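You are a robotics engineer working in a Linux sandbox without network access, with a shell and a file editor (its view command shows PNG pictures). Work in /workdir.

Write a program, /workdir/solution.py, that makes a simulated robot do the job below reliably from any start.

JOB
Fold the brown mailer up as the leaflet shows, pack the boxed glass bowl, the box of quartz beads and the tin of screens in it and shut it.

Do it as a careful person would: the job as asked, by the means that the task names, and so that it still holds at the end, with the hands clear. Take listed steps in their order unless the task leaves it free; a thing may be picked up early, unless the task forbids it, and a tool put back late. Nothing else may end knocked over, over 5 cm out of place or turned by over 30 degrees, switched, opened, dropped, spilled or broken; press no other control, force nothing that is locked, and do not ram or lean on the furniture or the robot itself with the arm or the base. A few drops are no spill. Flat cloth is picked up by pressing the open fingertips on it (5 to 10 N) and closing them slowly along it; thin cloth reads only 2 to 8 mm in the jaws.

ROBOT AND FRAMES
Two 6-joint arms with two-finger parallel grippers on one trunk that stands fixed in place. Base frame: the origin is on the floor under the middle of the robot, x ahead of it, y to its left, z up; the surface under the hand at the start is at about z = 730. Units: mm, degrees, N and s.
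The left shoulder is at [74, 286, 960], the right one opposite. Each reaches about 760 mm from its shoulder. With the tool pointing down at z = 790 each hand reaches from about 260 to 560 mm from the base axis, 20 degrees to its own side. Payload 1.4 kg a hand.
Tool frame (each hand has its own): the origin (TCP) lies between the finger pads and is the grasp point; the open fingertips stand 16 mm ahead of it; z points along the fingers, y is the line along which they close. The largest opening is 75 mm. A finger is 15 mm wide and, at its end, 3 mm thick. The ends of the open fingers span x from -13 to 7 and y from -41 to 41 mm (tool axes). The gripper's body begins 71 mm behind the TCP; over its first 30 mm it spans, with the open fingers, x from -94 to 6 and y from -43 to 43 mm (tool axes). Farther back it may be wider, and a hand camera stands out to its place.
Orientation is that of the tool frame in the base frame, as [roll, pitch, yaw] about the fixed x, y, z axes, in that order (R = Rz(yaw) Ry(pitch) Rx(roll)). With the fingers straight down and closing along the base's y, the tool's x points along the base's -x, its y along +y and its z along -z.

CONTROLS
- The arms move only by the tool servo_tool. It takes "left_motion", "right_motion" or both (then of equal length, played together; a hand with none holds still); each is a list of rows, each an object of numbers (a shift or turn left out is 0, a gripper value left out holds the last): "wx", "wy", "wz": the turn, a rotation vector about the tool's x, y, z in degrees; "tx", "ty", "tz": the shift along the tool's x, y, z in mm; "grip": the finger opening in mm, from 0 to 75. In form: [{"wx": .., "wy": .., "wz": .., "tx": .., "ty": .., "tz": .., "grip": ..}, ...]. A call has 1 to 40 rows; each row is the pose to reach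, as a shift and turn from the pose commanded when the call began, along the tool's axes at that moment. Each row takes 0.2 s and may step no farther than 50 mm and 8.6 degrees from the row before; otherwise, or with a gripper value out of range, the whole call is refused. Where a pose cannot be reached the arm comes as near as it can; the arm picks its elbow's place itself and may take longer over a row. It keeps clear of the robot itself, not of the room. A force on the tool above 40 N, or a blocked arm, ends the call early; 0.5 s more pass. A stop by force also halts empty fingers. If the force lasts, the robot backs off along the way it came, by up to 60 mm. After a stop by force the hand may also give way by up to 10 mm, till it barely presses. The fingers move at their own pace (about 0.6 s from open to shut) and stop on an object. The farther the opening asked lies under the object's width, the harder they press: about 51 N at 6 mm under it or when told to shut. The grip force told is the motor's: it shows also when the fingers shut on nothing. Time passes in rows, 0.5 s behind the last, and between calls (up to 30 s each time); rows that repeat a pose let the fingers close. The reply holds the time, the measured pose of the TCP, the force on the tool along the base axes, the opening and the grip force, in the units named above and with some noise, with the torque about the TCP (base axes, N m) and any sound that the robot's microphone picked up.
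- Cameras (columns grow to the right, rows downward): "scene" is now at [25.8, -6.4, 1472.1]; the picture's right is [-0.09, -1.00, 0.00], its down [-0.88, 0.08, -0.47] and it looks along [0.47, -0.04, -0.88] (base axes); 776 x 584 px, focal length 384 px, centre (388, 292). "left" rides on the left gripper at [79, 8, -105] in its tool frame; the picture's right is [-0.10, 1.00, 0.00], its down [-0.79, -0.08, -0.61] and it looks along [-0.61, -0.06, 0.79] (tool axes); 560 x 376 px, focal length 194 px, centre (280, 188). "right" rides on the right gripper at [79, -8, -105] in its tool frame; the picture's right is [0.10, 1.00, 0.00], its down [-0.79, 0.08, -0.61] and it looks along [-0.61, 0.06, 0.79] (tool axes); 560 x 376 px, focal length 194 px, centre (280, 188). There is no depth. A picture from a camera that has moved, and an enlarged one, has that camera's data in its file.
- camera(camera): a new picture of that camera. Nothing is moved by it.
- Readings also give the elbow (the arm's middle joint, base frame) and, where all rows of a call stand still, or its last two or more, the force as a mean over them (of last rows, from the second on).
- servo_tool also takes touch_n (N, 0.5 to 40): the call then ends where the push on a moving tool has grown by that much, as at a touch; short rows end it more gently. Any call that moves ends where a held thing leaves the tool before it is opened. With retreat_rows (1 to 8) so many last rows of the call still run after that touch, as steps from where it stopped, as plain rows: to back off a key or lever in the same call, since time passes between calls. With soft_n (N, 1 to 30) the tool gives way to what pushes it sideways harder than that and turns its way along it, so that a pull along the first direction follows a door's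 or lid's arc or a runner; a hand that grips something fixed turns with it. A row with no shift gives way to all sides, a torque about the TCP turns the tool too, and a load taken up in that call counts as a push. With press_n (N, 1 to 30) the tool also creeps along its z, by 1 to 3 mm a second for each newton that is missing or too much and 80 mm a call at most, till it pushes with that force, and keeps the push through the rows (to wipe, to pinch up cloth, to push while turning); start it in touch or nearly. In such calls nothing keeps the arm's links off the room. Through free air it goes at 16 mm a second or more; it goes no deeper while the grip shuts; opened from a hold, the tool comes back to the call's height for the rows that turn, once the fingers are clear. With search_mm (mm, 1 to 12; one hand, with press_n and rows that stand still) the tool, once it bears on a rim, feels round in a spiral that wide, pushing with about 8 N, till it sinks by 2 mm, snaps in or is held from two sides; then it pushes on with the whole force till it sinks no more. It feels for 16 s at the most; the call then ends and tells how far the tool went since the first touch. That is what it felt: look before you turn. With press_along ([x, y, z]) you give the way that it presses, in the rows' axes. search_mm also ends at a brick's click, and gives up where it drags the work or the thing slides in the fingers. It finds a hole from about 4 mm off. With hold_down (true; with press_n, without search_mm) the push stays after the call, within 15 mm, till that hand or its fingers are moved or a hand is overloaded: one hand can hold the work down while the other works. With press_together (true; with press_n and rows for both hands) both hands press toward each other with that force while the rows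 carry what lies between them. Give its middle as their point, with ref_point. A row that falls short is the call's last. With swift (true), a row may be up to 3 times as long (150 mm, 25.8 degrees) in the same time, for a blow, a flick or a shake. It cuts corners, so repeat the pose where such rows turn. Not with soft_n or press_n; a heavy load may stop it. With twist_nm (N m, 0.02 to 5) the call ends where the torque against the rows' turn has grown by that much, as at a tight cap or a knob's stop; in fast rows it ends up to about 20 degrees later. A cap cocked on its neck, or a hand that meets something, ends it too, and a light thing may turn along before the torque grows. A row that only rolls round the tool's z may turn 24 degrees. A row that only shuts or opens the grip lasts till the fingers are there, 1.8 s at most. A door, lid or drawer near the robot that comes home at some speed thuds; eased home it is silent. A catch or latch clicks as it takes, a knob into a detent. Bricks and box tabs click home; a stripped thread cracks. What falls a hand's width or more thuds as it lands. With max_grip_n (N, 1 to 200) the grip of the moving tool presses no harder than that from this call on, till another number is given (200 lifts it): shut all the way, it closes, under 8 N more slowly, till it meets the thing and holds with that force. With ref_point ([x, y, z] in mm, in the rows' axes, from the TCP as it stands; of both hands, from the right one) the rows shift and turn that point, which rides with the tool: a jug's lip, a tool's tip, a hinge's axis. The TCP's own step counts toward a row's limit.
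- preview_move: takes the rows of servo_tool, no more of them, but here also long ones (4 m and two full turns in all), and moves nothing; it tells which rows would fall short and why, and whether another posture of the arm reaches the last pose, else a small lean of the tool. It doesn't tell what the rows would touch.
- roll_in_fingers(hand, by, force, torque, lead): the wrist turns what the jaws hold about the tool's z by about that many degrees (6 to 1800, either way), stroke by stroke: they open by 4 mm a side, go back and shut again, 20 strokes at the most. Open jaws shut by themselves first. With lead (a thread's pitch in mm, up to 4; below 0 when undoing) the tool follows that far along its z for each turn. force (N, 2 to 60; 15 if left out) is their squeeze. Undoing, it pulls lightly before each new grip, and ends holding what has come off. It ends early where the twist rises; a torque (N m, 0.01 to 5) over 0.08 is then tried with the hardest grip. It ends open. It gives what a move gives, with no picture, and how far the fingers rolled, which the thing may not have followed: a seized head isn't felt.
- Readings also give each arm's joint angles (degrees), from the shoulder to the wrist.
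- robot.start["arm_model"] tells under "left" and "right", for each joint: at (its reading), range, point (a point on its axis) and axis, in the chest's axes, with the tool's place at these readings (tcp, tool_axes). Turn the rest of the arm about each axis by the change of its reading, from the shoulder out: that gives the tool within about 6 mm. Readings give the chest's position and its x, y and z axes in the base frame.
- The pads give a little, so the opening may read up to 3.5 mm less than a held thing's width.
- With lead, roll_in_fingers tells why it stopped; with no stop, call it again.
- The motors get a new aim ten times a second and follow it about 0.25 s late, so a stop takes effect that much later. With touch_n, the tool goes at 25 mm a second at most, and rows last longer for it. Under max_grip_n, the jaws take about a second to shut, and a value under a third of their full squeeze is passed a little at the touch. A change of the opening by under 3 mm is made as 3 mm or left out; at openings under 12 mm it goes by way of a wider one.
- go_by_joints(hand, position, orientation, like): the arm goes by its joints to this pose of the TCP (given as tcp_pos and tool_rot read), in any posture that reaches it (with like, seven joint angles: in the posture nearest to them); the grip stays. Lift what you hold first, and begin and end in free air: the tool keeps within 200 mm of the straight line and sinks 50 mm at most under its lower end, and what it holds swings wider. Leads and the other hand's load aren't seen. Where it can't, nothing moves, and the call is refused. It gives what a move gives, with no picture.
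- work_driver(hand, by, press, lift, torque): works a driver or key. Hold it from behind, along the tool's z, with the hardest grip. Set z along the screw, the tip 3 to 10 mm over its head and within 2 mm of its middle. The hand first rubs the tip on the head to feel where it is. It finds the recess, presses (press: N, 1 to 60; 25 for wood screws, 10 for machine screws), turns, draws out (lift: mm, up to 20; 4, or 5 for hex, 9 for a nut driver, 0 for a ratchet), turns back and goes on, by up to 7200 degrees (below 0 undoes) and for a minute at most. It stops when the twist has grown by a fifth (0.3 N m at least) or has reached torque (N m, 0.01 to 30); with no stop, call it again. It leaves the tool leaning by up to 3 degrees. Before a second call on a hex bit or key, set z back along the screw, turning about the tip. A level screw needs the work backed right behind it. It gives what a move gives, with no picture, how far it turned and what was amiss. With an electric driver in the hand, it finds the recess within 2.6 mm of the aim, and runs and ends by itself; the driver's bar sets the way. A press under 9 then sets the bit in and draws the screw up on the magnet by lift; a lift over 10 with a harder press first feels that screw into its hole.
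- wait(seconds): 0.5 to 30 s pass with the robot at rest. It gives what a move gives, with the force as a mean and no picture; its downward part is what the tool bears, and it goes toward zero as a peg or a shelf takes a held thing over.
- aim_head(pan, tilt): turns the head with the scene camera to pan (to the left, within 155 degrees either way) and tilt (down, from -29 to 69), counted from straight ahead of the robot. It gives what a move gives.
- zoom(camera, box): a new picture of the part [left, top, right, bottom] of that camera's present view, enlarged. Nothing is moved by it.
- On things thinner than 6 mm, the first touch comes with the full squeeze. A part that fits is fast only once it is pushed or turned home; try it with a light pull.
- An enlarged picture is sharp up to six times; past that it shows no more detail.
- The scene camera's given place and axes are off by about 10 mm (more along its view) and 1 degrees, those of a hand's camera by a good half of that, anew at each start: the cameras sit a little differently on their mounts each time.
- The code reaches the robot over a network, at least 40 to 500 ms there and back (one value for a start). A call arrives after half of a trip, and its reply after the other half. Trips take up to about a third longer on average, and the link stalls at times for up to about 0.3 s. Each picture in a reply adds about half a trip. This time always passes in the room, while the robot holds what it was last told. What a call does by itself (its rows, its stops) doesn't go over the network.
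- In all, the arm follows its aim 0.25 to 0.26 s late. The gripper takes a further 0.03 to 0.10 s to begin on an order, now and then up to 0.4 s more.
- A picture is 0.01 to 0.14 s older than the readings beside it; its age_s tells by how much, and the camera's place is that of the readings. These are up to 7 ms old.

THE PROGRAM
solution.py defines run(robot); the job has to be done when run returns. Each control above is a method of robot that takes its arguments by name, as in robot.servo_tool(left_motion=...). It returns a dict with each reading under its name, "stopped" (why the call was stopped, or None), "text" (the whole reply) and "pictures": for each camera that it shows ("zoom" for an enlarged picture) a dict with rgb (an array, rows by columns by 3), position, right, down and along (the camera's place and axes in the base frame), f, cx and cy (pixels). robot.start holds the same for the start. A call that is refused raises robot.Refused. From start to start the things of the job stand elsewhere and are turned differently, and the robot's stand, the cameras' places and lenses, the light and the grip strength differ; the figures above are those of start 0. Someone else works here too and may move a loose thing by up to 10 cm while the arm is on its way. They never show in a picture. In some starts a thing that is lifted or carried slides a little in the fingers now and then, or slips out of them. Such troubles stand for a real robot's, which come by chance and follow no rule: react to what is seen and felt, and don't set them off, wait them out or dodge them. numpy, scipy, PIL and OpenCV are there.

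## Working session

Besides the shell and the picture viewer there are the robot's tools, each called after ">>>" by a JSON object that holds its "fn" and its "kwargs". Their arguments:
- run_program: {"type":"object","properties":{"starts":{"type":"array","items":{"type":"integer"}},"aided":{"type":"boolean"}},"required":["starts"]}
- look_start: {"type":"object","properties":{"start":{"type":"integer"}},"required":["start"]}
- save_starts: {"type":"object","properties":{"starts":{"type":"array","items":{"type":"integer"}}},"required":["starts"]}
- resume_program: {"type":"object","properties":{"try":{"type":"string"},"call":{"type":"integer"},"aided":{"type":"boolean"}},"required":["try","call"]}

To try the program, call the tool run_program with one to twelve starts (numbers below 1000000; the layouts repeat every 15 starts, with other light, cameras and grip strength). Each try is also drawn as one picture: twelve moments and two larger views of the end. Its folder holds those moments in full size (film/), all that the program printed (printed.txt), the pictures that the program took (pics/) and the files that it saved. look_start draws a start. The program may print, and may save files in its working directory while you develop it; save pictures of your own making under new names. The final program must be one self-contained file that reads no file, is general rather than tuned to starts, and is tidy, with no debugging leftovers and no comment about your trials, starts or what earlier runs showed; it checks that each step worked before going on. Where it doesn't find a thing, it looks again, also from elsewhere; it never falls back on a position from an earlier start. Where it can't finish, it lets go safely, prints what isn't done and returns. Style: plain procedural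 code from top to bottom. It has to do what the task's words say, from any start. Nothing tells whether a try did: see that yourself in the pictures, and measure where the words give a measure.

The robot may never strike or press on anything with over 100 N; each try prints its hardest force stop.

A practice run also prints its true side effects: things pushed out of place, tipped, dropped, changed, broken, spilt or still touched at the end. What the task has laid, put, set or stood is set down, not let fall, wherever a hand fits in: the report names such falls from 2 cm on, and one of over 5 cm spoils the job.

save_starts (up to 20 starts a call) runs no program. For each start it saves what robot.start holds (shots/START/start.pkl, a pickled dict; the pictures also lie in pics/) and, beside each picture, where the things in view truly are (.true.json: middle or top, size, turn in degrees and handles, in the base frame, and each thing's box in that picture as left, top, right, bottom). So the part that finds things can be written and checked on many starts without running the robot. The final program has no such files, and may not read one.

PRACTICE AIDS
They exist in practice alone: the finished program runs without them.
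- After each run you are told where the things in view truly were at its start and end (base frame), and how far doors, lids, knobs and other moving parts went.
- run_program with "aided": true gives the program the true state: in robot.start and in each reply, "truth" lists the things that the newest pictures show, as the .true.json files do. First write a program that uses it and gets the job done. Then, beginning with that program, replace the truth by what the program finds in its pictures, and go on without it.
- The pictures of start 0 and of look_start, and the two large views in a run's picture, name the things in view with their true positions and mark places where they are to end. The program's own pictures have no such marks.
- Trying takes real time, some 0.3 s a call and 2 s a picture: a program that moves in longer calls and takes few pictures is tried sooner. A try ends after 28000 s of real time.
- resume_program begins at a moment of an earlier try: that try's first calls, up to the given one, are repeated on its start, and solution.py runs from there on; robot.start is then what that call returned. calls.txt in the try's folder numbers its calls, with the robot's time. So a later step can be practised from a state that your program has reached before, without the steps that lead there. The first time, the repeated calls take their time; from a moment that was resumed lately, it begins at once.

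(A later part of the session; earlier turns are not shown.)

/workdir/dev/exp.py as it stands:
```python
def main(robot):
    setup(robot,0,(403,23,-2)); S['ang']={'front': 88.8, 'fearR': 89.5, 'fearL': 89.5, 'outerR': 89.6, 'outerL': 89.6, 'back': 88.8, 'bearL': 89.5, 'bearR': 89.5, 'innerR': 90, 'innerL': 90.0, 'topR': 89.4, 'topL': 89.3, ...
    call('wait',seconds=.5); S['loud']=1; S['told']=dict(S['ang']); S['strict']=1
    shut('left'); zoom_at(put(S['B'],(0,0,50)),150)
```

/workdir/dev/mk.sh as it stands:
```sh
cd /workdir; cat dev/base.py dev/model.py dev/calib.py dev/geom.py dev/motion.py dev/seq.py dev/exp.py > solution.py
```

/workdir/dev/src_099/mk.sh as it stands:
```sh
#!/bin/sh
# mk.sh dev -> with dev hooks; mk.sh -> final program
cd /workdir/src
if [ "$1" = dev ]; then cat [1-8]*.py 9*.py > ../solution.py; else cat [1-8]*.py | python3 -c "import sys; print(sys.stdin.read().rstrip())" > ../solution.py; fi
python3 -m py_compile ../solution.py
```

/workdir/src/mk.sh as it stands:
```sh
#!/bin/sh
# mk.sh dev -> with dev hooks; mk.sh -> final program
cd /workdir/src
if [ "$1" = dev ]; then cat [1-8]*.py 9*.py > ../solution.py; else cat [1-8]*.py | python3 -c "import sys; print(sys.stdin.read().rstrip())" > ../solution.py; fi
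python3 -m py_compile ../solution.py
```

```bash
cd /workdir; cat src/80_run.py; sed -n 1,330p src/70_steps.py
```

```text
# ---------------------------------------------------------------------------------------------- the job

class Unfinished(Exception):
    """A step could not be done."""


def begin(robot):
    S.robot, S.reply = robot, robot.start
    S.aim, S.aim_exact = {}, {}
    S.error = {hand: USUAL_ERROR for hand in HANDS}
    S.views = {hand: [] for hand in HANDS}
    S.start_view = {hand: hand_picture(hand, robot.start['pictures'][hand]) for hand in HANDS}
    S.angles = {name: 0 for name in PANELS if name != 'floor'}
    S.loose, S.items, S.carried, S.clicks = set(), {}, None, 0
    for hand in HANDS:
        take_reading_as_aim(hand)


def let_go():
    """Sets down what is carried, opens the jaws and draws both hands back."""
    for hand in HANDS:
        try:
            here = Pose(tool_now(hand), 0, TIP, None)
            if S.carried and hand == 'right' and jaws(hand) > 10:
                here = shifted(here, (0, 0, 8 - put(here.frame, TIP)[2]))
                go(hand, here, step=8)
            if put(here.frame, TIP)[2] < 290 and np.linalg.norm(here.frame[:2, 3]) < 320 or S.carried:
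                here = here._replace(width=min(75, jaws(hand) + 24 * (jaws(hand) > .8)))
                go(hand, here, here, here, shifted(drawn_back(here, 40), (0, 0, 15)), step=10, max_grip_n=200)
        except Trouble as trouble:
            print(f'While letting go: {trouble}')
    S.carried = None


def achieve(what, act, done, guesses=(), tries=3, hands=()):
    """Does a step and looks at the result, until `done` holds; after the last try `done` may be lenient."""
    for left in reversed(range(tries)):
        try:
            act()
            for hand in HANDS:
                check_empty(hand)
        except Trouble as trouble:
            print(f'While trying to {what}: {trouble}')
            let_go()
        try:
            stand_by()
            look(guesses, hands)
            if done(left == 0):
                return
        except Trouble as trouble:
            print(f'After trying to {what}: {trouble}')
    raise Unfinished(what)


def keep_at(wanted, poses=()):
    goal = working_place(wanted, poses)
    if not lies_at(goal, poses):
        achieve('move the mailer', lambda: move_mailer(goal), lambda last: last or lies_at(goal, poses), tries=2)


def get_ready():
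    """Finds everything, learns the arms' errors, and makes room for the folding."""
    survey()
    view = table_view()
    S.items = {name: place for name in ITEMS if (place := item_in(view, name)) is not None}
    calibrate(6)
    for name in sorted(ITEMS, key=lambda name: -find_item(name)[1]):
        if in_the_way(S.items[name]):
            achieve(f'set the {name} aside', lambda: set_aside(name, pick_up(name)),
                    lambda last: not in_the_way(find_item(name)) or last)
    look()
    if prising_room(place_of(S.box)) < 0:
        achieve('slide the blank within reach', slide_blank,
                lambda last: prising_room(place_of(S.box)) > (-4 if last else 0), tries=6)
    calibrate(5)


def fold_walls():
    S.loose.add('back')
    achieve('raise the back wall', raise_back_wall, lambda last: S.angles['back'] > 70,
            angles_between('back', 0, 90), tries=5)
    S.loose.add('front')
    achieve('crease the front wall', break_front_crease, lambda last: S.angles['front'] > 9,
            angles_between('front', 0, 40), tries=4)
    keep_at(FOLDING_PLACE)
    S.loose |= {'left front ear', 'right front ear'}
    achieve('raise the front wall', raise_front_wall, lambda last: S.angles['front'] > (72 if last else 81),
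            angles_between('front', 0, 95))


def fold_all_ears():
    for hand in ('right', 'left'):
        ears = [f'{hand} front ear', f'{hand} back ear']
        keep_at(FOLDING_PLACE, [ear_push(hand, 'back', a, 15) for a in (0, 30, 60) if hand == 'right'])
        S.loose |= set(ears)
        achieve(f'fold the {hand} ears in', lambda: fold_ears(hand),
                lambda last: min(map(S.angles.get, ears)) > (58 if last else 66),
                [guess for ear in ears for guess in angles_between(ear, -30, 110)], tries=4)


def fold_side_walls():
    for hand in HANDS:
        name = f'{hand} outer'
        keep_at(FOLDING_PLACE)
        S.loose.add(name)
        achieve(f'crease the {hand} side wall', lambda: break_side_crease(hand), lambda last: S.angles[name] > 9,
                angles_between(name, 0, 30))
    for hand, act in (('right', close_right_side), ('left', close_left_side)):
        keep_at(FOLDING_PLACE)
        S.clicks = 0  # each of the wall's two tabs clicks as it goes into its slot
        achieve(f'lock the {hand} side wall', act,
                lambda last: S.angles[f'{hand} outer'] > 82 and (S.clicks >= 2 or roll_of(hand) > 160),
                [side_angles(hand, outer, roll) for outer in (16, *range(40, 91, 10)) for roll in range(0, 181, 20)])
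        S.angles.update({**side_angles(hand, 89.5, 180), f'{hand} front ear': 89.5, f'{hand} back ear': 89.5})
        S.angles.update(front=89, back=89)
        S.loose = {name for name in S.loose if name.startswith(OTHER[hand])}
        look()


def pack_items():
    for name in 2 * list(ITEMS):
        if not packed(name):
            keep_at(PACKING_PLACE)
            achieve(f'pack the {name}', lambda: pack(name), lambda last: packed(name, last), tries=4)


def close_mailer():
    keep_at(PACKING_PLACE)
    for hand in HANDS:
        name = f'{hand} wing'
        S.loose.add(name)
        achieve(f'fold the {hand} wing', lambda: fold_wing(hand), lambda last: S.angles[name] > (78 if last else 86),
                angles_between(name, 0, 110))
    S.loose |= {'tuck', 'lid'}
    achieve('fold the tuck flap', fold_tuck, lambda last: S.angles['tuck'] > 38, angles_between('tuck', 0, 70))
    guesses = [{'lid': lid, 'tuck': tuck} for lid in range(0, 91, 6) for tuck in (50, 70, 90)]
    achieve('shut the lid', shut_lid, lambda last: S.angles['lid'] > 85, guesses, hands=HANDS)


def run(robot):
    begin(robot)
    try:
        get_ready()
        fold_walls()
        fold_all_ears()
        fold_side_walls()
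        pack_items()
        close_mailer()
        print('The mailer is folded, packed and shut.')
    except Unfinished as step:
        print(f'Not done: could not {step}, nor do what follows it.')
    except Trouble as trouble:
        print(f'Not done: {trouble}.')
        let_go()


# ---------------------------------------------------------------------------------------------- holds and grips

def fingertip(point, towards, tilt, camera):
    """Shut fingers with their lowest corner at a point."""
    R = lean(towards, tilt, camera)
    return pose(R, point, tip=vec(.5 - 5 * np.clip(R[2, 0] * 10, -1, 1), -2 * np.clip(R[2, 1] * 10, -1, 1), 16))


def pushing(p, *force):
    return p._replace(force=vec(*force))


def hold_down(hand, p, weight):
    travel(hand, shifted(p, (0, 0, 67)))
    go(hand, shifted(p, (0, 0, 9)), p)
    go(hand, pushing(p, 0, 0, -weight), step=5)


def lift_off(hand, p, height=67):
    go(hand, shifted(p, (0, 0, 2)), shifted(p, (0, 0, 7)), step=6)
    go(hand, shifted(p, (0, 0, height)))


def floor_hold(hand, y):
    s = SIDE[hand]
    return fingertip((-10, s * y, CARD), s * 122, 24, s * 92)


def check_grip(hand, what):
    if jaws(hand) < .8:
        raise Trouble(f'the {hand} hand missed the {what}')


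def lid_grip(back, width, hand_angle=None, tipped=np.eye(4)):
    """The left hand on the lid's left edge, with the back wall at an angle."""
    R = astride(fold({'back': hand_angle or back})['lid'], (0, 0), 40, -1, width).frame[:3, :3]
    return pose(tipped[:3, :3] @ R, put(tipped, on_panel('lid', {'back': back}, (205, 84), -CARD / 2)), width)


def take_lid(back):
    now = S.angles['back']
    back = max(back, now)
    travel('left', shifted(lid_grip(now, 50, back), (0, 70, 20)))
    go('left', lid_grip(now, 50, back))
    go('left', lid_grip(now, 30, back), lid_grip(back - 2, 20, back), *[lid_grip(back, 0)] * 3, step=8)
    check_grip('left', 'lid')
    return back


def leave_lid(back):
    go('left', *[lid_grip(back, width, max(back, 86)) for width in (0, 20, 45, 45)])
    go('left', shifted(lid_grip(back, 45, max(back, 86)), (0, 70, 20)))


def wall_grip(hand, width, rise=0):
    """The jaws over a side wall from above."""
    return pose(lean(180, 16, 180), (-28, SIDE[hand] * 94.7, 24 + rise), width)


def tuck_grip(hand, tuck, width):
    s = SIDE[hand]
    return astride(fold({**S.angles, 'tuck': tuck})['tuck'], (279, s * 60), s * 55, -s, width)


def take_tuck(hand):
    p = tuck_grip(hand, S.angles['tuck'], 40)
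    travel(hand, drawn_back(p, 62))
    go(hand, p)
    go(hand, *[p._replace(width=0)] * 3)
    check_grip(hand, 'tuck flap')


def leave_tuck(hand, tuck):
    p = tuck_grip(hand, tuck, 30)
    go(hand, p, p, p, drawn_back(p, 60))


# ---------------------------------------------------------------------------------------------- placing the mailer

FOLDING_PLACE, PACKING_PLACE = vec(405, 115, 0), vec(415, 10, 0)


def places_between(start, goal, count):
    return [on_table(*place) for place in np.linspace(start, goal, count)]


def leaflet_room(place, poses):
    """How far the mailer that lies so, and the right arm in these poses, stay from the leaflet."""
    box = on_table(*place)
    arms = [arm_balls('right', true_arm('right', joints_for('right', p, box)), p.width) for p in poses]
    return min([leaflet_gap(mailer_dots(box, S.angles)[::9]).min()]
               + [(leaflet_gap(balls[:, :3]) - balls[:, 3]).min() for balls in arms])


def working_place(wanted, poses=(), apron=18):
    """The place nearest to the wanted one that lies short of the leaflet, with so much table before its floor."""
    def cost(place):
        overhang = apron - depth_in(S.table, [place - (61.5, 0, 0)])[0]
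        return (np.linalg.norm((place - wanted) * (1, 1, 2)) + 9 * max(0, overhang)
                + 5 * max(0, 20 - leaflet_room(place, poses)))

    return min((wanted + (x, 0, yaw) for x in range(-40, 51, 5) for yaw in (0, -4, -8, -12)), key=cost)


def prising_room(place):
    """Above 0 where both hands can raise the back wall of the blank that lies so."""
    box = on_table(*place)
    pushes = [pad_push(0, 7), wing_push(6, 14), pushing(wing_push(80), *3 * WING_PUSH), wing_push(135)]
    return min(leaflet_gap(put(box, OUTLINE[::3])).min() - 12,
               depth_in(S.table, put(box, [(-28, -70, 0), (235, 120, 0)])).min() - 20,
               min(joint_room(ideal_joints('left', p, box)) for p in pushes) - 5,
               joint_room(ideal_joints('right', BLANK_HOLD, box)) - 7,
               place[0] - 325, place[1] - 95, 2 * (place[2] + 8), 2 * (36 - place[2]))


def prising_place():
    """Where to slide the blank next; where the leaflet bars the straight way, a place part of the way there."""
    now = place_of(S.box)
    least_gap = min(12, leaflet_gap(put(S.box, OUTLINE)).min() - 3)
    places = [vec(*p) for p in itertools.product(range(340, 451, 10), range(120, 281, 15), {now[2], *range(0, 31, 6)})]
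    places.sort(key=lambda p: np.linalg.norm((p - (362, 150, 8)) * (1, .5, 2)) + np.linalg.norm(p - now) / 3
                + 60 * (p[2] != now[2]))
    for wanted in (9, 5, 1, -np.inf):
        for place in places:
            if prising_room(place) > wanted and all(leaflet_gap(put(box, OUTLINE[::3])).min() > least_gap
                                                    for box in places_between(now, place, 8)):
                return place
    raise Trouble('there is no room to raise the back wall')


def slide_presses(hand, spots, width, boxes):
    """Upright fingers on those spots of the blank that the hand can follow over the table."""
    tree, found = cKDTree([(0, 0, 0)]), []
    for spot in spots:
        if depth_in(S.table, [put(box, (*spot, 0)) for box in boxes]).min() > 12 + width / 2:
            poses = [pose(lean(0, 0, camera), (*spot, CARD), width) for camera in range(0, 360, 20)]
            for p in poses:
                joints = [ideal_joints(hand, p, box) for box in boxes]
                room = min(map(joint_room, joints))
                if room > 4 and all(spare_room(hand, q, width, tree, np.zeros((1, 4)))[2:].min() > 0 for q in joints):
                    found.append((room, p, [arm_balls(hand, true_arm(hand, q), width)[::4] for q in joints]))
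    return found


def slide_blank():
    """Presses on the flat blank and slides it: with the left hand to shift it, with both hands to turn it."""
    now, goal = place_of(S.box), prising_place()
    presses, weight, options = None, 8, {}
    if abs(goal[2] - now[2]) > 3:
        boxes, spots = places_between(now, goal, 3), [(-20, 130), (-20, 195), (-95, 60), (-95, 122), (93, 60)]
        pairs = [(min(np.linalg.norm((a.frame - b.frame)[:, 3]), 270) / 8 + min(room, other, 15), a, b)
                 for room, a, left in slide_presses('left', spots, 0, boxes)
                 for other, b, right in slide_presses('right', np.multiply(spots, (1, -1)), 0, boxes)[::2]
                 if np.linalg.norm((a.frame - b.frame)[:, 3]) > 170 and min(map(gap_between, left, right)) > 45]
        presses = pairs and dict(zip(HANDS, max(pairs, key=lambda pair: pair[0])[1:]))
    if not presses:
        goal[2], options = now[2], {'press_n': weight}
        choices = slide_presses('left', [(20, 0), (-20, 50), (93, 30)], 75, places_between(now, goal, 3))
        if not choices:
            raise Trouble('the blank is out of reach')
        presses = {'left': max(choices, key=lambda choice: choice[0])[1]}
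        park('right')
    for hand, p in presses.items():
        travel(hand, shifted(p, (0, 0, 35)))
        go(hand, shifted(p, (0, 0, 7)), pushing(p, 0, 0, -weight), step=7)
    boxes, paths = places_between(now, goal, 12), {hand: [] for hand in presses}
    for (hand, p), (box, after) in itertools.product(presses.items(), zip(boxes, boxes[1:])):
        way = after[:3, :3].T @ unit(put(after @ p.frame, TIP) - put(box @ p.frame, TIP))
        paths[hand].append(command_for(hand, pushing(p, *weight * (.85 * way - UP)), after))
    play(paths, 7, **options)
    S.box = boxes[-1]
    for hand, p in presses.items():
        go(hand, pushing(p, 0, 0, -weight / 2), shifted(p, (0, 0, 5)), shifted(p, (0, 0, 35)), step=7)


def carry(goal, back, end_back):
    """Draws the mailer over the table by its lid."""
    boxes = places_between(place_of(S.box), goal, 8)
    play({'left': [command_for('left', pushing(lid_grip(angle, 0), 0, 0, -1.5), box)
                   for angle, box in zip(np.linspace(back, end_back, 8), boxes)]}, 12)
    S.box = boxes[-1]


def move_mailer(goal):
    back = take_lid(76)
    carry(goal, back, back)
    leave_lid(back)


def lies_at(goal, poses):
    now = place_of(S.box)
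    offset = vec(min(now[0] - goal[0], max(0, now[0] - 447)), *(now - goal)[1:])
    return np.linalg.norm(offset / (17, 24, 7)) < 1 and leaflet_room(now, poses) > 10


# ---------------------------------------------------------------------------------------------- walls and ears

WING_PUSH = vec(-.945, -.326, 0)  # square to the far edge of the lid's left wing
BLANK_HOLD = fingertip((-28, -70, CARD), -124, 52, -57)


def wing_push(back, gap=0, rise=0):
    """The left fingertips against the far edge of the lid's left wing."""
    point = on_panel('left wing', {'back': back}, (227, 115), -CARD / 2) - WING_PUSH * (2.5 + gap)
    towards = ramp(back, 35, 134, 80, 90)
    return pose(lean(towards, ramp(back, 35, 27, 135, 38), towards), point + UP * (rise - 1.5), tip=vec(7, 0, 16))


def pad_push(back, gap=0, rise=0):
    """The pad of the open left hand's far finger against the same edge, its lowest corner first."""
    point = on_panel('left wing', {'back': back}, (230.6, 105), -CARD / 2) - WING_PUSH * (2 + gap)
    return pose(lean(97, 28, 118), point + UP * (rise - 1.5), 75, tip=vec(7, 37.5, 16))


def prise_lid(force):
    """Lifts the lid by friction on its edge. Too hard a push would crease the lid instead of the back wall."""
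    go('left', pad_push(0, 7, 8), pushing(pad_push(0, 7), 0, 0, -4), step=12)
    go('left', pushing(pad_push(0), *force * WING_PUSH - 3 * UP), step=7)
    go('left', *[pushing(pad_push(a), *force * WING_PUSH) for a in range(2, 37, 2)], step=7)
    held = miss_of('left', pad_push(36)) @ WING_PUSH < 12
    if held:
        wait(3)
    go('left', pad_push(36, 0, 6), pad_push(36, 14, 6), pad_push(0, 14, 45))
    return held


def break_back_crease():
    """Leaves the lid off the table, so that a finger fits under it."""
    holds = [fingertip((20, y, CARD), -118, 45, -85) for y in (44, 15, -15, -45)]
    hold = next((p for p in holds if joint_room(ideal_joints('right', p, S.box)) > 7), BLANK_HOLD)
    hold_down('right', hold, 12)
    go('right', pushing(hold, *-2 * WING_PUSH - 12 * UP), step=6)
    travel('left', pad_push(0, 7, 40))
    broken = any(prise_lid(force) for force in (6.2, 6.6, 7, 7.4))
    lift_off('right', hold)
    if not broken:
        raise Trouble('the finger slipped off the lid')
    S.angles['back'] = 7


def raise_back_wall():
    def push(a):
        force = WING_PUSH * ramp(a, 30, 6, 60, 3, 135, 1.3) - UP * ramp(a, 90, 0, 135, 1.3)
        return pushing(wing_push(a, 0, -15), *force)

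    if S.angles['back'] < 5:
        break_back_crease()
    start = max(6, S.angles['back'] - 9)
    hold_down('right', BLANK_HOLD, 12)
    travel('left', shifted(wing_push(start, 14, -12), (10, 40, 25)))
    go('left', wing_push(start, 14, -12), step=12)
    go('left', push(start), step=5)
    go('left', *map(push, np.arange(start + 3, 135, 4)), step=10)
    wait(9)
    go('left', *[wing_push(a, 0, -15) for a in range(130, 60, -10)], shifted(wing_push(70, 5), (10, 70, 20)))
    S.angles['back'] = 80
    lift_off('right', BLANK_HOLD)


def break_front_crease():
    """Holds the front wall flat and tips the rest of the mailer over it, so that the wall then stands off the table."""
    def tipping(a):
        return lid_grip(ramp(a, 0, 84, 40, 70), 0, tipped=turn_about(vec(-61.5, 0, CARD / 2), (0, -a, 0)))

    carry(working_place(FOLDING_PLACE, apron=50), take_lid(76), 84)
    look()
    hold = fingertip((-73, -10, CARD), -125, 45, -110)
    hold_down('right', hold, 12)
    go('left', *[pushing(tipping(a), *rotation((0, -a, 0)) @ (-1, 0, 2.5)) for a in np.linspace(3, 50, 14)], step=7)
    wait(7)
    go('left', tipping(40), tipping(32), tipping(26), step=9)
    lift_off('right', hold, 12)
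    go('right', shifted(hold, (-30, -70, 72)))
    go('left', tipping(16), tipping(8), tipping(0), step=9)
    leave_lid(82)
    S.angles['front'] = 18


def raise_front_wall():
    start = S.angles['front']

    def push(a, gap=0, rise=0):
        lap = ramp(a, 20, min(20, 63 * sind(start) - 5), 90, 11)
        under_edge = on_panel('front', {'front': a}, (-124.3, -62)) + (-2.5 - gap, 0, rise - lap)
        on_face = on_panel('front', {'front': a}, (-111, -62), 1.5 + gap)
        point = under_edge + (on_face - under_edge) * ramp(a, 90, 0, 120, 1)
        return pose(lean(-118, 34, -85), point, tip=vec(7, 0, 16))

    def pressing(a):
        return pushing(push(a), ramp(a, 20, 3, 45, 4, 90, 4, 130, 3, 146, 4), 0,
                       ramp(a, 20, 1.5, 90, 0, 130, -4, 146, -12))

    hold = fingertip((7, -9, CARD), 124, 28, 150)
    travel('right', push(start, 12, 70))
    hold_down('left', hold, 13)
    go('right', push(start, 12, 20), push(start, 12))
    go('right', *map(pressing, np.r_[np.arange(start, 130, 6), 132, 135, 138, 141, 144, 147, 150]), step=4)
    wait(11)
    go('right', *map(push, range(140, 70, -10)), push(75, 10), shifted(push(75, 10), (0, -30, 50)), step=12)
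    S.angles['front'] = 85
    stand_by('right')
    lift_off('left', hold)


def ear_push(hand, wall, a, gap=0, force=0):
    """The fingertips low on the outer face of an ear that stands at an angle."""
    s, name = SIDE[hand], f'{hand} {wall} ear'
    leans = {'front': ((95, 54, 120), (92, 50, 110), (88, 45, 100)),
             'back': ((100, 53, 127), (95, 52, 100), (105, 50, 85))}
    towards, tilt, camera = [np.interp(a, (0, 65, 130), values) for values in zip(*leans[wall])]
    angles = {**S.angles, name: a}
    normal = fold(angles)[name][:3, 2]
    point = on_panel(name, angles, (75 if wall == 'back' else -74, s * ramp(a, 0, 142, 130, 136)), 3)
    return pose(lean(s * towards, tilt, s * camera), point - gap * unit(normal * (1, 1, 0)), force=normal * force)


def fold_ears(hand):
    """Pushes those ears of one side in that still stand out, well past square because they spring back."""
    s, hold, push = SIDE[hand], floor_hold(OTHER[hand], 20), functools.partial(ear_push, hand)
    hold_down(OTHER[hand], hold, 13)
    for wall in ('front', 'back'):
        start = S.angles[f'{hand} {wall} ear']
        if start < 66:
            travel(hand, shifted(push(wall, start, 15), (0, s * 60, 50)))
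            go(hand, push(wall, start, 15))
            go(hand, *[push(wall, a, 0, 2) for a in np.linspace(start, 145, 14)], step=6)
            wait(5)
            go(hand, *[push(wall, a) for a in (125, 105, 85, 65)], push(wall, 55, 7))
            go(hand, shifted(push(wall, 55, 7), (0, s * 70, 50)))
            S.angles[f'{hand} {wall} ear'] = 80
```

```bash
cd /workdir; sh src/mk.sh; cp solution.py src/final_103.txt; grep -c "pickle" solution.py; wc -l solution.py; ls runs | tail -5
```

```text
0
1990 solution.py
099_start72
099_start73
099_start74
100_start48
101_start60
```

>>> {"fn": "run_program", "kwargs": {"starts": [65,67,68,69,75,76,77,78,79,81,86,89], "aided": false}}

```text
start 65: the program ran to its end; ended at 1094 s after 444 calls; force stops 0; side effects: none; picture: runs/102_start65/film.png
truly, at the start (base frame, mm): brown mailer middle [382.0, 27.0, 731.0], turned -74.0 degrees; boxed glass bowl middle [311.0, -266.0, 742.0], turned 35.0 degrees; brown mailer inside top [386.0, 28.0, 733.0], turned -74.0 degrees; box of quartz beads middle [475.0, -309.0, 739.0], turned -127.0 degrees; tin of screens middle [547.0, -216.0, 739.0], turned 41.0 degrees; brown mailer front wall middle [293.0, 1.0, 731.0], turned to 0.0 degrees (shut 90.0, open 0.0); brown mailer left front ear middle [259.0, 119.0, 731.0], turned to -0.0 degrees (shut 90.0, open 0.0); brown mailer right front ear middle [328.0, -116.0, 731.0], turned to -0.0 degrees (shut 90.0, open 0.0); brown mailer left outer wall middle [345.0, 152.0, 731.0], turned to 0.0 degrees (shut 90.0, open 0.0); brown mailer right inner wall middle [438.0, -164.0, 731.0], turned to 0.0 degrees (shut 90.0, open 0.0); brown mailer right wall top middle [428.0, -131.0, 731.0],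 turned to 0.0 degrees (shut 90.0, open 0.0); brown mailer left wall top middle [335.0, 185.0, 731.0], turned to 0.0 degrees (shut 90.0, open 0.0); brown mailer right outer wall middle [419.0, -97.0, 731.0], turned to 0.0 degrees (shut 90.0, open 0.0); brown mailer left inner wall middle [325.0, 218.0, 731.0], turned to 0.0 degrees (shut 90.0, open 0.0); brown mailer back wall middle [471.0, 54.0, 731.0], turned to -0.0 degrees (shut 90.0, open 0.0); brown mailer left back ear middle [435.0, 171.0, 731.0], turned to 0.0 degrees (shut 90.0, open 0.0)
truly, at the end (base frame, mm): brown mailer middle [405.0, 12.0, 731.0], turned -90.0 degrees; brown mailer right wall top middle [406.0, -83.0, 795.0], turned to 86.1 degrees (shut 90.0, open 0.0); brown mailer left wall top middle [405.0, 108.0, 795.0], turned to 88.4 degrees (shut 90.0, open 0.0); brown mailer right outer wall middle [406.0, -86.0, 763.0], turned to 89.6 degrees (shut 90.0, open 0.0); brown mailer right front ear middle [372.0, -83.0, 762.0], turned to 89.5 degrees (shut 90.0, open 0.0); brown mailer left outer wall middle [405.0, 111.0, 763.0], turned to 89.6 degrees (shut 90.0, open 0.0); brown mailer right inner wall middle [406.0, -79.0, 764.0], turned to 93.2 degrees (shut 90.0, open 0.0); brown mailer right lid wing middle [406.0, -74.0, 769.0], turned to 91.1 degrees (shut 90.0, open 0.0); brown mailer left front ear middle [370.0, 107.0, 762.0], turned to 89.5 degrees (shut 90.0, open 0.0); brown mailer left inner wall middle [405.0, 104.0, 764.0], turned to 91.0 degrees (shut 90.0, open 0.0); brown mailer left lid wing middle [405.0, 99.0, 769.0], turned to 91.2 degrees (shut 90.0, open 0.0); brown mailer lid middle [406.0, 12.0, 792.0], turned to 91.0 degrees (shut 90.0, open 0.0); brown mailer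 front wall middle [344.0, 12.0, 763.0], turned to 89.2 degrees (shut 90.0, open 0.0); brown mailer tuck flap middle [347.0, 12.0, 762.0], turned to 88.6 degrees (shut 90.0, open 0.0); brown mailer back wall middle [466.0, 13.0, 763.0], turned to 91.2 degrees (shut 90.0, open 0.0); mailer leaflet middle [699.0, -335.0, 863.0], turned -90.0 degrees
truly, parts that move: brown mailer front wall turns from 90 (shut) to 0 (open) degrees: 0 at the start, 0 to 147.2 on the way, 89.2 at the end; brown mailer left front ear turns from 90 (shut) to 0 (open) degrees: -0 at the start, -28.9 to 147.4 on the way, 89.5 at the end; brown mailer right front ear turns from 90 (shut) to 0 (open) degrees: -0 at the start, -28.9 to 153.2 on the way, 89.5 at the end; brown mailer left outer wall turns from 90 (shut) to 0 (open) degrees: 0 at the start, 0 to 90 on the way, 89.6 at the end; brown mailer right inner wall turns from 90 (shut) to 0 (open) degrees: 0 at the start, -0.2 to 111 on the way, 93.2 at the end; brown mailer right wall top turns from 90 (shut) to 0 (open) degrees: 0 at the start, -0.2 to 99.3 on the way, 86.1 at the end; brown mailer left wall top turns from 90 (shut) to 0 (open) degrees: 0 at the start, -1.8 to 98.8 on the way, 88.4 at the end; brown mailer right outer wall turns from 90 (shut) to 0 (open) degrees: 0 at the start, 0 to 90.3 on the way, 89.6 at the end
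The mailer is folded, packed and shut.

start 67: the program ran to its end; ended at 1192 s after 486 calls; force stops 0; side effects: none; picture: runs/102_start67/film.png
truly, at the start (base frame, mm): brown mailer middle [341.0, 346.0, 731.0], turned -92.0 degrees; boxed glass bowl middle [380.0, -43.0, 742.0], turned 94.0 degrees; brown mailer inside top [345.0, 346.0, 733.0], turned -92.0 degrees; box of quartz beads middle [278.0, -40.0, 739.0], turned 155.0 degrees; tin of screens middle [475.0, -156.0, 739.0], turned 156.0 degrees; brown mailer right outer wall middle [337.0, 216.0, 731.0], turned to 0.0 degrees (shut 90.0, open 0.0); brown mailer right front ear middle [245.0, 227.0, 731.0], turned to -0.0 degrees (shut 90.0, open 0.0); brown mailer right wall top middle [335.0, 181.0, 731.0], turned to 0.0 degrees (shut 90.0, open 0.0); brown mailer right inner wall middle [334.0, 147.0, 731.0], turned to 0.0 degrees (shut 90.0, open 0.0); brown mailer front wall middle [249.0, 350.0, 731.0], turned to 0.0 degrees (shut 90.0, open 0.0); brown mailer right back ear middle [429.0, 220.0, 731.0], turned to 0.0 degrees (shut 90.0, open 0.0); brown mailer back wall middle [435.0, 343.0, 731.0], turned to -0.0 degrees (shut 90.0, open 0.0); brown mailer right lid wing middle [523.0, 229.0, 731.0], turned to 0.0 degrees (shut 90.0, open 0.0); brown mailer left front ear middle [254.0, 472.0, 731.0], turned to -0.0 degrees (shut 90.0, open 0.0); brown mailer left outer wall middle [346.0, 476.0, 731.0], turned to 0.0 degrees (shut 90.0, open 0.0); brown mailer lid middle [526.0, 339.0, 731.0], turned to -0.0 degrees (shut 90.0, open 0.0)
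truly, at the end (base frame, mm): brown mailer middle [404.0, 24.0, 731.0], turned -87.0 degrees; brown mailer left wall top middle [399.0, 119.0, 795.0], turned to 89.3 degrees (shut 90.0, open 0.0); brown mailer right wall top middle [408.0, -72.0, 795.0], turned to 86.9 degrees (shut 90.0, open 0.0); brown mailer left outer wall middle [399.0, 122.0, 763.0], turned to 89.6 degrees (shut 90.0, open 0.0); brown mailer right outer wall middle [408.0, -75.0, 763.0], turned to 89.6 degrees (shut 90.0, open 0.0); brown mailer right front ear middle [374.0, -73.0, 762.0], turned to 89.5 degrees (shut 90.0, open 0.0); brown mailer left lid wing middle [400.0, 110.0, 769.0], turned to 91.0 degrees (shut 90.0, open 0.0); brown mailer left inner wall middle [400.0, 115.0, 764.0], turned to 90.1 degrees (shut 90.0, open 0.0); brown mailer right inner wall middle [408.0, -68.0, 764.0], turned to 92.4 degrees (shut 90.0, open 0.0); brown mailer left front ear middle [365.0, 117.0, 762.0], turned to 89.5 degrees (shut 90.0, open 0.0); brown mailer right lid wing middle [408.0, -63.0, 769.0], turned to 91.1 degrees (shut 90.0, open 0.0); brown mailer lid middle [404.0, 24.0, 792.0], turned to 91.0 degrees (shut 90.0, open 0.0); mailer leaflet middle [637.0, -119.0, 863.0], turned -87.0 degrees; brown mailer front wall middle [342.0, 21.0, 763.0], turned to 89.2 degrees (shut 90.0, open 0.0); brown mailer tuck flap middle [345.0, 21.0, 762.0], turned to 88.6 degrees (shut 90.0, open 0.0); brown mailer back wall middle [465.0, 26.0, 763.0], turned to 91.2 degrees (shut 90.0, open 0.0)
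truly, parts that move: brown mailer right outer wall turns from 90 (shut) to 0 (open) degrees: 0 at the start, -0.1 to 90.3 on the way, 89.6 at the end; brown mailer right front ear turns from 90 (shut) to 0 (open) degrees: -0 at the start, -23.2 to 156 on the way, 89.5 at the end; brown mailer right wall top turns from 90 (shut) to 0 (open) degrees: 0 at the start, 0 to 98.2 on the way, 86.9 at the end; brown mailer right inner wall turns from 90 (shut) to 0 (open) degrees: 0 at the start, 0 to 111.9 on the way, 92.4 at the end; brown mailer front wall turns from 90 (shut) to 0 (open) degrees: 0 at the start, 0 to 144.7 on the way, 89.2 at the end; brown mailer right back ear turns from 90 (shut) to 0 (open) degrees: 0 at the start, 0 to 139.3 on the way, 89.5 at the end; brown mailer back wall turns from 90 (shut) to 0 (open) degrees: -0 at the start, -0 to 132.2 on the way, 91.2 at the end; brown mailer right lid wing turns from 90 (shut) to 0 (open) degrees: 0 at the start, -0.5 to 152.9 on the way, 91.1 at the end
The mailer is folded, packed and shut.

start 68: the program ran to its end; ended at 1125 s after 447 calls; force stops 0; side effects: none; picture: runs/102_start68/film.png
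truly, at the start (base frame, mm): brown mailer middle [403.0, 42.0, 731.0], turned -68.0 degrees; boxed glass bowl middle [374.0, -232.0, 742.0], turned -81.0 degrees; brown mailer inside top [406.0, 44.0, 733.0], turned -68.0 degrees; box of quartz beads middle [449.0, -290.0, 739.0], turned -67.0 degrees; tin of screens middle [455.0, -393.0, 739.0], turned -169.0 degrees; brown mailer front wall middle [317.0, 7.0, 731.0], turned to 0.0 degrees (shut 90.0, open 0.0); brown mailer left front ear middle [272.0, 121.0, 731.0], turned to -0.0 degrees (shut 90.0, open 0.0); brown mailer right front ear middle [363.0, -106.0, 731.0], turned to -0.0 degrees (shut 90.0, open 0.0); brown mailer left outer wall middle [354.0, 163.0, 731.0], turned to 0.0 degrees (shut 90.0, open 0.0); brown mailer right outer wall middle [451.0, -78.0, 731.0], turned to 0.0 degrees (shut 90.0, open 0.0); brown mailer left wall top middle [341.0, 195.0, 731.0], turned to 0.0 degrees (shut 90.0, open 0.0); brown mailer right wall top middle [464.0, -111.0, 731.0], turned to 0.0 degrees (shut 90.0, open 0.0); brown mailer back wall middle [489.0, 77.0, 731.0], turned to -0.0 degrees (shut 90.0, open 0.0); brown mailer left inner wall middle [328.0, 227.0, 731.0], turned to 0.0 degrees (shut 90.0, open 0.0); brown mailer right inner wall middle [477.0, -143.0, 731.0], turned to 0.0 degrees (shut 90.0, open 0.0); brown mailer left back ear middle [442.0, 190.0, 731.0], turned to 0.0 degrees (shut 90.0, open 0.0)
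truly, at the end (base frame, mm): brown mailer middle [407.0, 13.0, 731.0], turned -90.0 degrees; brown mailer left wall top middle [407.0, 109.0, 795.0], turned to 90.2 degrees (shut 90.0, open 0.0); brown mailer right wall top middle [406.0, -82.0, 795.0], turned to 86.4 degrees (shut 90.0, open 0.0); brown mailer left outer wall middle [407.0, 112.0, 763.0], turned to 89.6 degrees (shut 90.0, open 0.0); brown mailer right outer wall middle [406.0, -85.0, 763.0], turned to 89.6 degrees (shut 90.0, open 0.0); brown mailer right front ear middle [372.0, -82.0, 762.0], turned to 89.5 degrees (shut 90.0, open 0.0); brown mailer left front ear middle [373.0, 109.0, 762.0], turned to 89.5 degrees (shut 90.0, open 0.0); brown mailer left lid wing middle [407.0, 101.0, 769.0], turned to 89.9 degrees (shut 90.0, open 0.0); brown mailer left inner wall middle [407.0, 105.0, 763.0], turned to 89.2 degrees (shut 90.0, open 0.0); brown mailer right inner wall middle [406.0, -78.0, 764.0], turned to 92.9 degrees (shut 90.0, open 0.0); brown mailer right lid wing middle [407.0, -73.0, 769.0], turned to 91.2 degrees (shut 90.0, open 0.0); brown mailer lid middle [407.0, 13.0, 792.0], turned to 91.0 degrees (shut 90.0, open 0.0); brown mailer front wall middle [345.0, 14.0, 763.0], turned to 89.2 degrees (shut 90.0, open 0.0); brown mailer tuck flap middle [348.0, 14.0, 762.0], turned to 88.6 degrees (shut 90.0, open 0.0); brown mailer back wall middle [468.0, 13.0, 763.0], turned to 91.2 degrees (shut 90.0, open 0.0); mailer leaflet middle [661.0, -333.0, 863.0], turned -88.0 degrees
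truly, parts that move: brown mailer front wall turns from 90 (shut) to 0 (open) degrees: 0 at the start, 0 to 148 on the way, 89.2 at the end; brown mailer left front ear turns from 90 (shut) to 0 (open) degrees: -0 at the start, -32.6 to 148.2 on the way, 89.5 at the end; brown mailer right front ear turns from 90 (shut) to 0 (open) degrees: -0 at the start, -32.6 to 148.4 on the way, 89.5 at the end; brown mailer left outer wall turns from 90 (shut) to 0 (open) degrees: 0 at the start, 0 to 90.1 on the way, 89.6 at the end; brown mailer right outer wall turns from 90 (shut) to 0 (open) degrees: 0 at the start, 0 to 90.3 on the way, 89.6 at the end; brown mailer left wall top turns from 90 (shut) to 0 (open) degrees: 0 at the start, -0.7 to 99.2 on the way, 90.2 at the end; brown mailer right wall top turns from 90 (shut) to 0 (open) degrees: 0 at the start, -0.1 to 99 on the way, 86.4 at the end; brown mailer back wall turns from 90 (shut) to 0 (open) degrees: -0 at the start, -0 to 132 on the way, 91.2 at the end
The mailer is folded, packed and shut.

start 69: the program ran to its end; ended at 1128 s after 463 calls; force stops 0; side effects: none; picture: runs/102_start69/film.png
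truly, at the start (base frame, mm): brown mailer middle [451.0, 237.0, 731.0], turned -93.0 degrees; boxed glass bowl middle [376.0, -42.0, 742.0], turned -32.0 degrees; brown mailer inside top [455.0, 237.0, 733.0], turned -93.0 degrees; box of quartz beads middle [403.0, -247.0, 739.0], turned -117.0 degrees; tin of screens middle [445.0, -167.0, 739.0], turned -58.0 degrees; brown mailer front wall middle [358.0, 241.0, 731.0], turned to 0.0 degrees (shut 90.0, open 0.0); brown mailer right front ear middle [353.0, 119.0, 731.0], turned to -0.0 degrees (shut 90.0, open 0.0); brown mailer left front ear middle [365.0, 363.0, 731.0], turned to -0.0 degrees (shut 90.0, open 0.0); brown mailer right outer wall middle [445.0, 107.0, 731.0], turned to 0.0 degrees (shut 90.0, open 0.0); brown mailer right wall top middle [443.0, 72.0, 731.0], turned to 0.0 degrees (shut 90.0, open 0.0); brown mailer left outer wall middle [457.0, 367.0, 731.0], turned to 0.0 degrees (shut 90.0, open 0.0); brown mailer right inner wall middle [442.0, 38.0, 731.0], turned to 0.0 degrees (shut 90.0, open 0.0); brown mailer back wall middle [544.0, 233.0, 731.0], turned to -0.0 degrees (shut 90.0, open 0.0); brown mailer left wall top middle [458.0, 401.0, 731.0], turned to 0.0 degrees (shut 90.0, open 0.0); brown mailer right back ear middle [537.0, 110.0, 731.0], turned to 0.0 degrees (shut 90.0, open 0.0); brown mailer left inner wall middle [460.0, 436.0, 731.0], turned to 0.0 degrees (shut 90.0, open 0.0)
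truly, at the end (base frame, mm): brown mailer middle [402.0, 6.0, 731.0], turned -89.0 degrees; brown mailer left wall top middle [401.0, 101.0, 795.0], turned to 89.2 degrees (shut 90.0, open 0.0); brown mailer right wall top middle [403.0, -89.0, 795.0], turned to 86.2 degrees (shut 90.0, open 0.0); brown mailer left outer wall middle [401.0, 105.0, 763.0], turned to 89.6 degrees (shut 90.0, open 0.0); brown mailer right outer wall middle [403.0, -92.0, 763.0], turned to 89.6 degrees (shut 90.0, open 0.0); brown mailer left front ear middle [367.0, 101.0, 762.0], turned to 89.5 degrees (shut 90.0, open 0.0); brown mailer right front ear middle [369.0, -89.0, 762.0], turned to 89.5 degrees (shut 90.0, open 0.0); brown mailer left inner wall middle [401.0, 98.0, 764.0], turned to 90.1 degrees (shut 90.0, open 0.0); brown mailer left lid wing middle [402.0, 93.0, 769.0], turned to 91.1 degrees (shut 90.0, open 0.0); brown mailer right inner wall middle [403.0, -85.0, 764.0], turned to 93.1 degrees (shut 90.0, open 0.0); brown mailer right lid wing middle [403.0, -80.0, 769.0], turned to 91.1 degrees (shut 90.0, open 0.0); brown mailer lid middle [403.0, 6.0, 792.0], turned to 91.0 degrees (shut 90.0, open 0.0); brown mailer front wall middle [340.0, 6.0, 763.0], turned to 89.2 degrees (shut 90.0, open 0.0); brown mailer tuck flap middle [343.0, 6.0, 762.0], turned to 88.6 degrees (shut 90.0, open 0.0); brown mailer back wall middle [463.0, 7.0, 763.0], turned to 91.2 degrees (shut 90.0, open 0.0); mailer leaflet middle [672.0, -179.0, 863.0], turned -87.0 degrees
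truly, parts that move: brown mailer front wall turns from 90 (shut) to 0 (open) degrees: 0 at the start, 0 to 147 on the way, 89.2 at the end; brown mailer right front ear turns from 90 (shut) to 0 (open) degrees: -0 at the start, -27.9 to 150.3 on the way, 89.5 at the end; brown mailer left front ear turns from 90 (shut) to 0 (open) degrees: -0 at the start, -27.9 to 148.7 on the way, 89.5 at the end; brown mailer right outer wall turns from 90 (shut) to 0 (open) degrees: 0 at the start, 0 to 90.3 on the way, 89.6 at the end; brown mailer right wall top turns from 90 (shut) to 0 (open) degrees: 0 at the start, -0.2 to 98.4 on the way, 86.2 at the end; brown mailer left outer wall turns from 90 (shut) to 0 (open) degrees: 0 at the start, 0 to 90.2 on the way, 89.6 at the end; brown mailer right inner wall turns from 90 (shut) to 0 (open) degrees: 0 at the start, 0 to 110.7 on the way, 93.1 at the end; brown mailer back wall turns from 90 (shut) to 0 (open) degrees: -0 at the start, -0 to 133 on the way, 91.2 at the end
The mailer is folded, packed and shut.

start 75: the program ran to its end; ended at 1077 s after 447 calls; force stops 0; side effects: none; picture: runs/102_start75/film.png
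truly, at the start (base frame, mm): brown mailer middle [441.0, 68.0, 731.0], turned -83.0 degrees; boxed glass bowl middle [322.0, -175.0, 742.0], turned 13.0 degrees; brown mailer inside top [445.0, 68.0, 733.0], turned -83.0 degrees; box of quartz beads middle [299.0, -296.0, 739.0], turned -43.0 degrees; tin of screens middle [421.0, -313.0, 739.0], turned -63.0 degrees; brown mailer front wall middle [349.0, 57.0, 731.0], turned to 0.0 degrees (shut 90.0, open 0.0); brown mailer right front ear middle [364.0, -65.0, 731.0], turned to -0.0 degrees (shut 90.0, open 0.0); brown mailer left front ear middle [336.0, 178.0, 731.0], turned to -0.0 degrees (shut 90.0, open 0.0); brown mailer right outer wall middle [456.0, -62.0, 731.0], turned to 0.0 degrees (shut 90.0, open 0.0); brown mailer right wall top middle [460.0, -96.0, 731.0], turned to 0.0 degrees (shut 90.0, open 0.0); brown mailer left outer wall middle [426.0, 197.0, 731.0], turned to 0.0 degrees (shut 90.0, open 0.0); brown mailer right inner wall middle [464.0, -130.0, 731.0], turned to 0.0 degrees (shut 90.0, open 0.0); brown mailer left wall top middle [422.0, 231.0, 731.0], turned to 0.0 degrees (shut 90.0, open 0.0); brown mailer back wall middle [534.0, 78.0, 731.0], turned to -0.0 degrees (shut 90.0, open 0.0); brown mailer left inner wall middle [418.0, 265.0, 731.0], turned to 0.0 degrees (shut 90.0, open 0.0); brown mailer right back ear middle [546.0, -43.0, 731.0], turned to 0.0 degrees (shut 90.0, open 0.0)
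truly, at the end (base frame, mm): brown mailer middle [400.0, 10.0, 731.0], turned -90.0 degrees; brown mailer right wall top middle [401.0, -85.0, 795.0], turned to 86.3 degrees (shut 90.0, open 0.0); brown mailer left wall top middle [400.0, 106.0, 795.0], turned to 89.2 degrees (shut 90.0, open 0.0); brown mailer right outer wall middle [401.0, -88.0, 763.0], turned to 89.6 degrees (shut 90.0, open 0.0); brown mailer left outer wall middle [400.0, 109.0, 763.0], turned to 89.6 degrees (shut 90.0, open 0.0); brown mailer right front ear middle [366.0, -85.0, 762.0], turned to 89.5 degrees (shut 90.0, open 0.0); brown mailer right inner wall middle [401.0, -81.0, 764.0], turned to 93.0 degrees (shut 90.0, open 0.0); brown mailer left front ear middle [365.0, 105.0, 762.0], turned to 89.5 degrees (shut 90.0, open 0.0); brown mailer right lid wing middle [401.0, -76.0, 769.0], turned to 92.7 degrees (shut 90.0, open 0.0); brown mailer left inner wall middle [400.0, 102.0, 764.0], turned to 90.2 degrees (shut 90.0, open 0.0); brown mailer left lid wing middle [400.0, 96.0, 769.0], turned to 92.3 degrees (shut 90.0, open 0.0); brown mailer lid middle [401.0, 10.0, 792.0], turned to 91.0 degrees (shut 90.0, open 0.0); brown mailer front wall middle [338.0, 10.0, 763.0], turned to 89.2 degrees (shut 90.0, open 0.0); brown mailer tuck flap middle [341.0, 10.0, 762.0], turned to 88.6 degrees (shut 90.0, open 0.0); mailer leaflet middle [649.0, -285.0, 863.0], turned -90.0 degrees; brown mailer back wall middle [461.0, 11.0, 763.0], turned to 91.2 degrees (shut 90.0, open 0.0)
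truly, parts that move: brown mailer front wall turns from 90 (shut) to 0 (open) degrees: 0 at the start, 0 to 148 on the way, 89.2 at the end; brown mailer right front ear turns from 90 (shut) to 0 (open) degrees: -0 at the start, -32.3 to 149.4 on the way, 89.5 at the end; brown mailer left front ear turns from 90 (shut) to 0 (open) degrees: -0 at the start, -32.3 to 148.3 on the way, 89.5 at the end; brown mailer right outer wall turns from 90 (shut) to 0 (open) degrees: 0 at the start, 0 to 90.3 on the way, 89.6 at the end; brown mailer right wall top turns from 90 (shut) to 0 (open) degrees: 0 at the start, 0 to 98.2 on the way, 86.3 at the end; brown mailer left outer wall turns from 90 (shut) to 0 (open) degrees: 0 at the start, 0 to 90 on the way, 89.6 at the end; brown mailer right inner wall turns from 90 (shut) to 0 (open) degrees: 0 at the start, 0 to 111.3 on the way, 93 at the end; brown mailer left wall top turns from 90 (shut) to 0 (open) degrees: 0 at the start, -0.6 to 98.5 on the way, 89.2 at the end
The mailer is folded, packed and shut.

start 76: the program ran to its end; ended at 1222 s after 486 calls; force stops 0; side effects: none; picture: runs/102_start76/film.png
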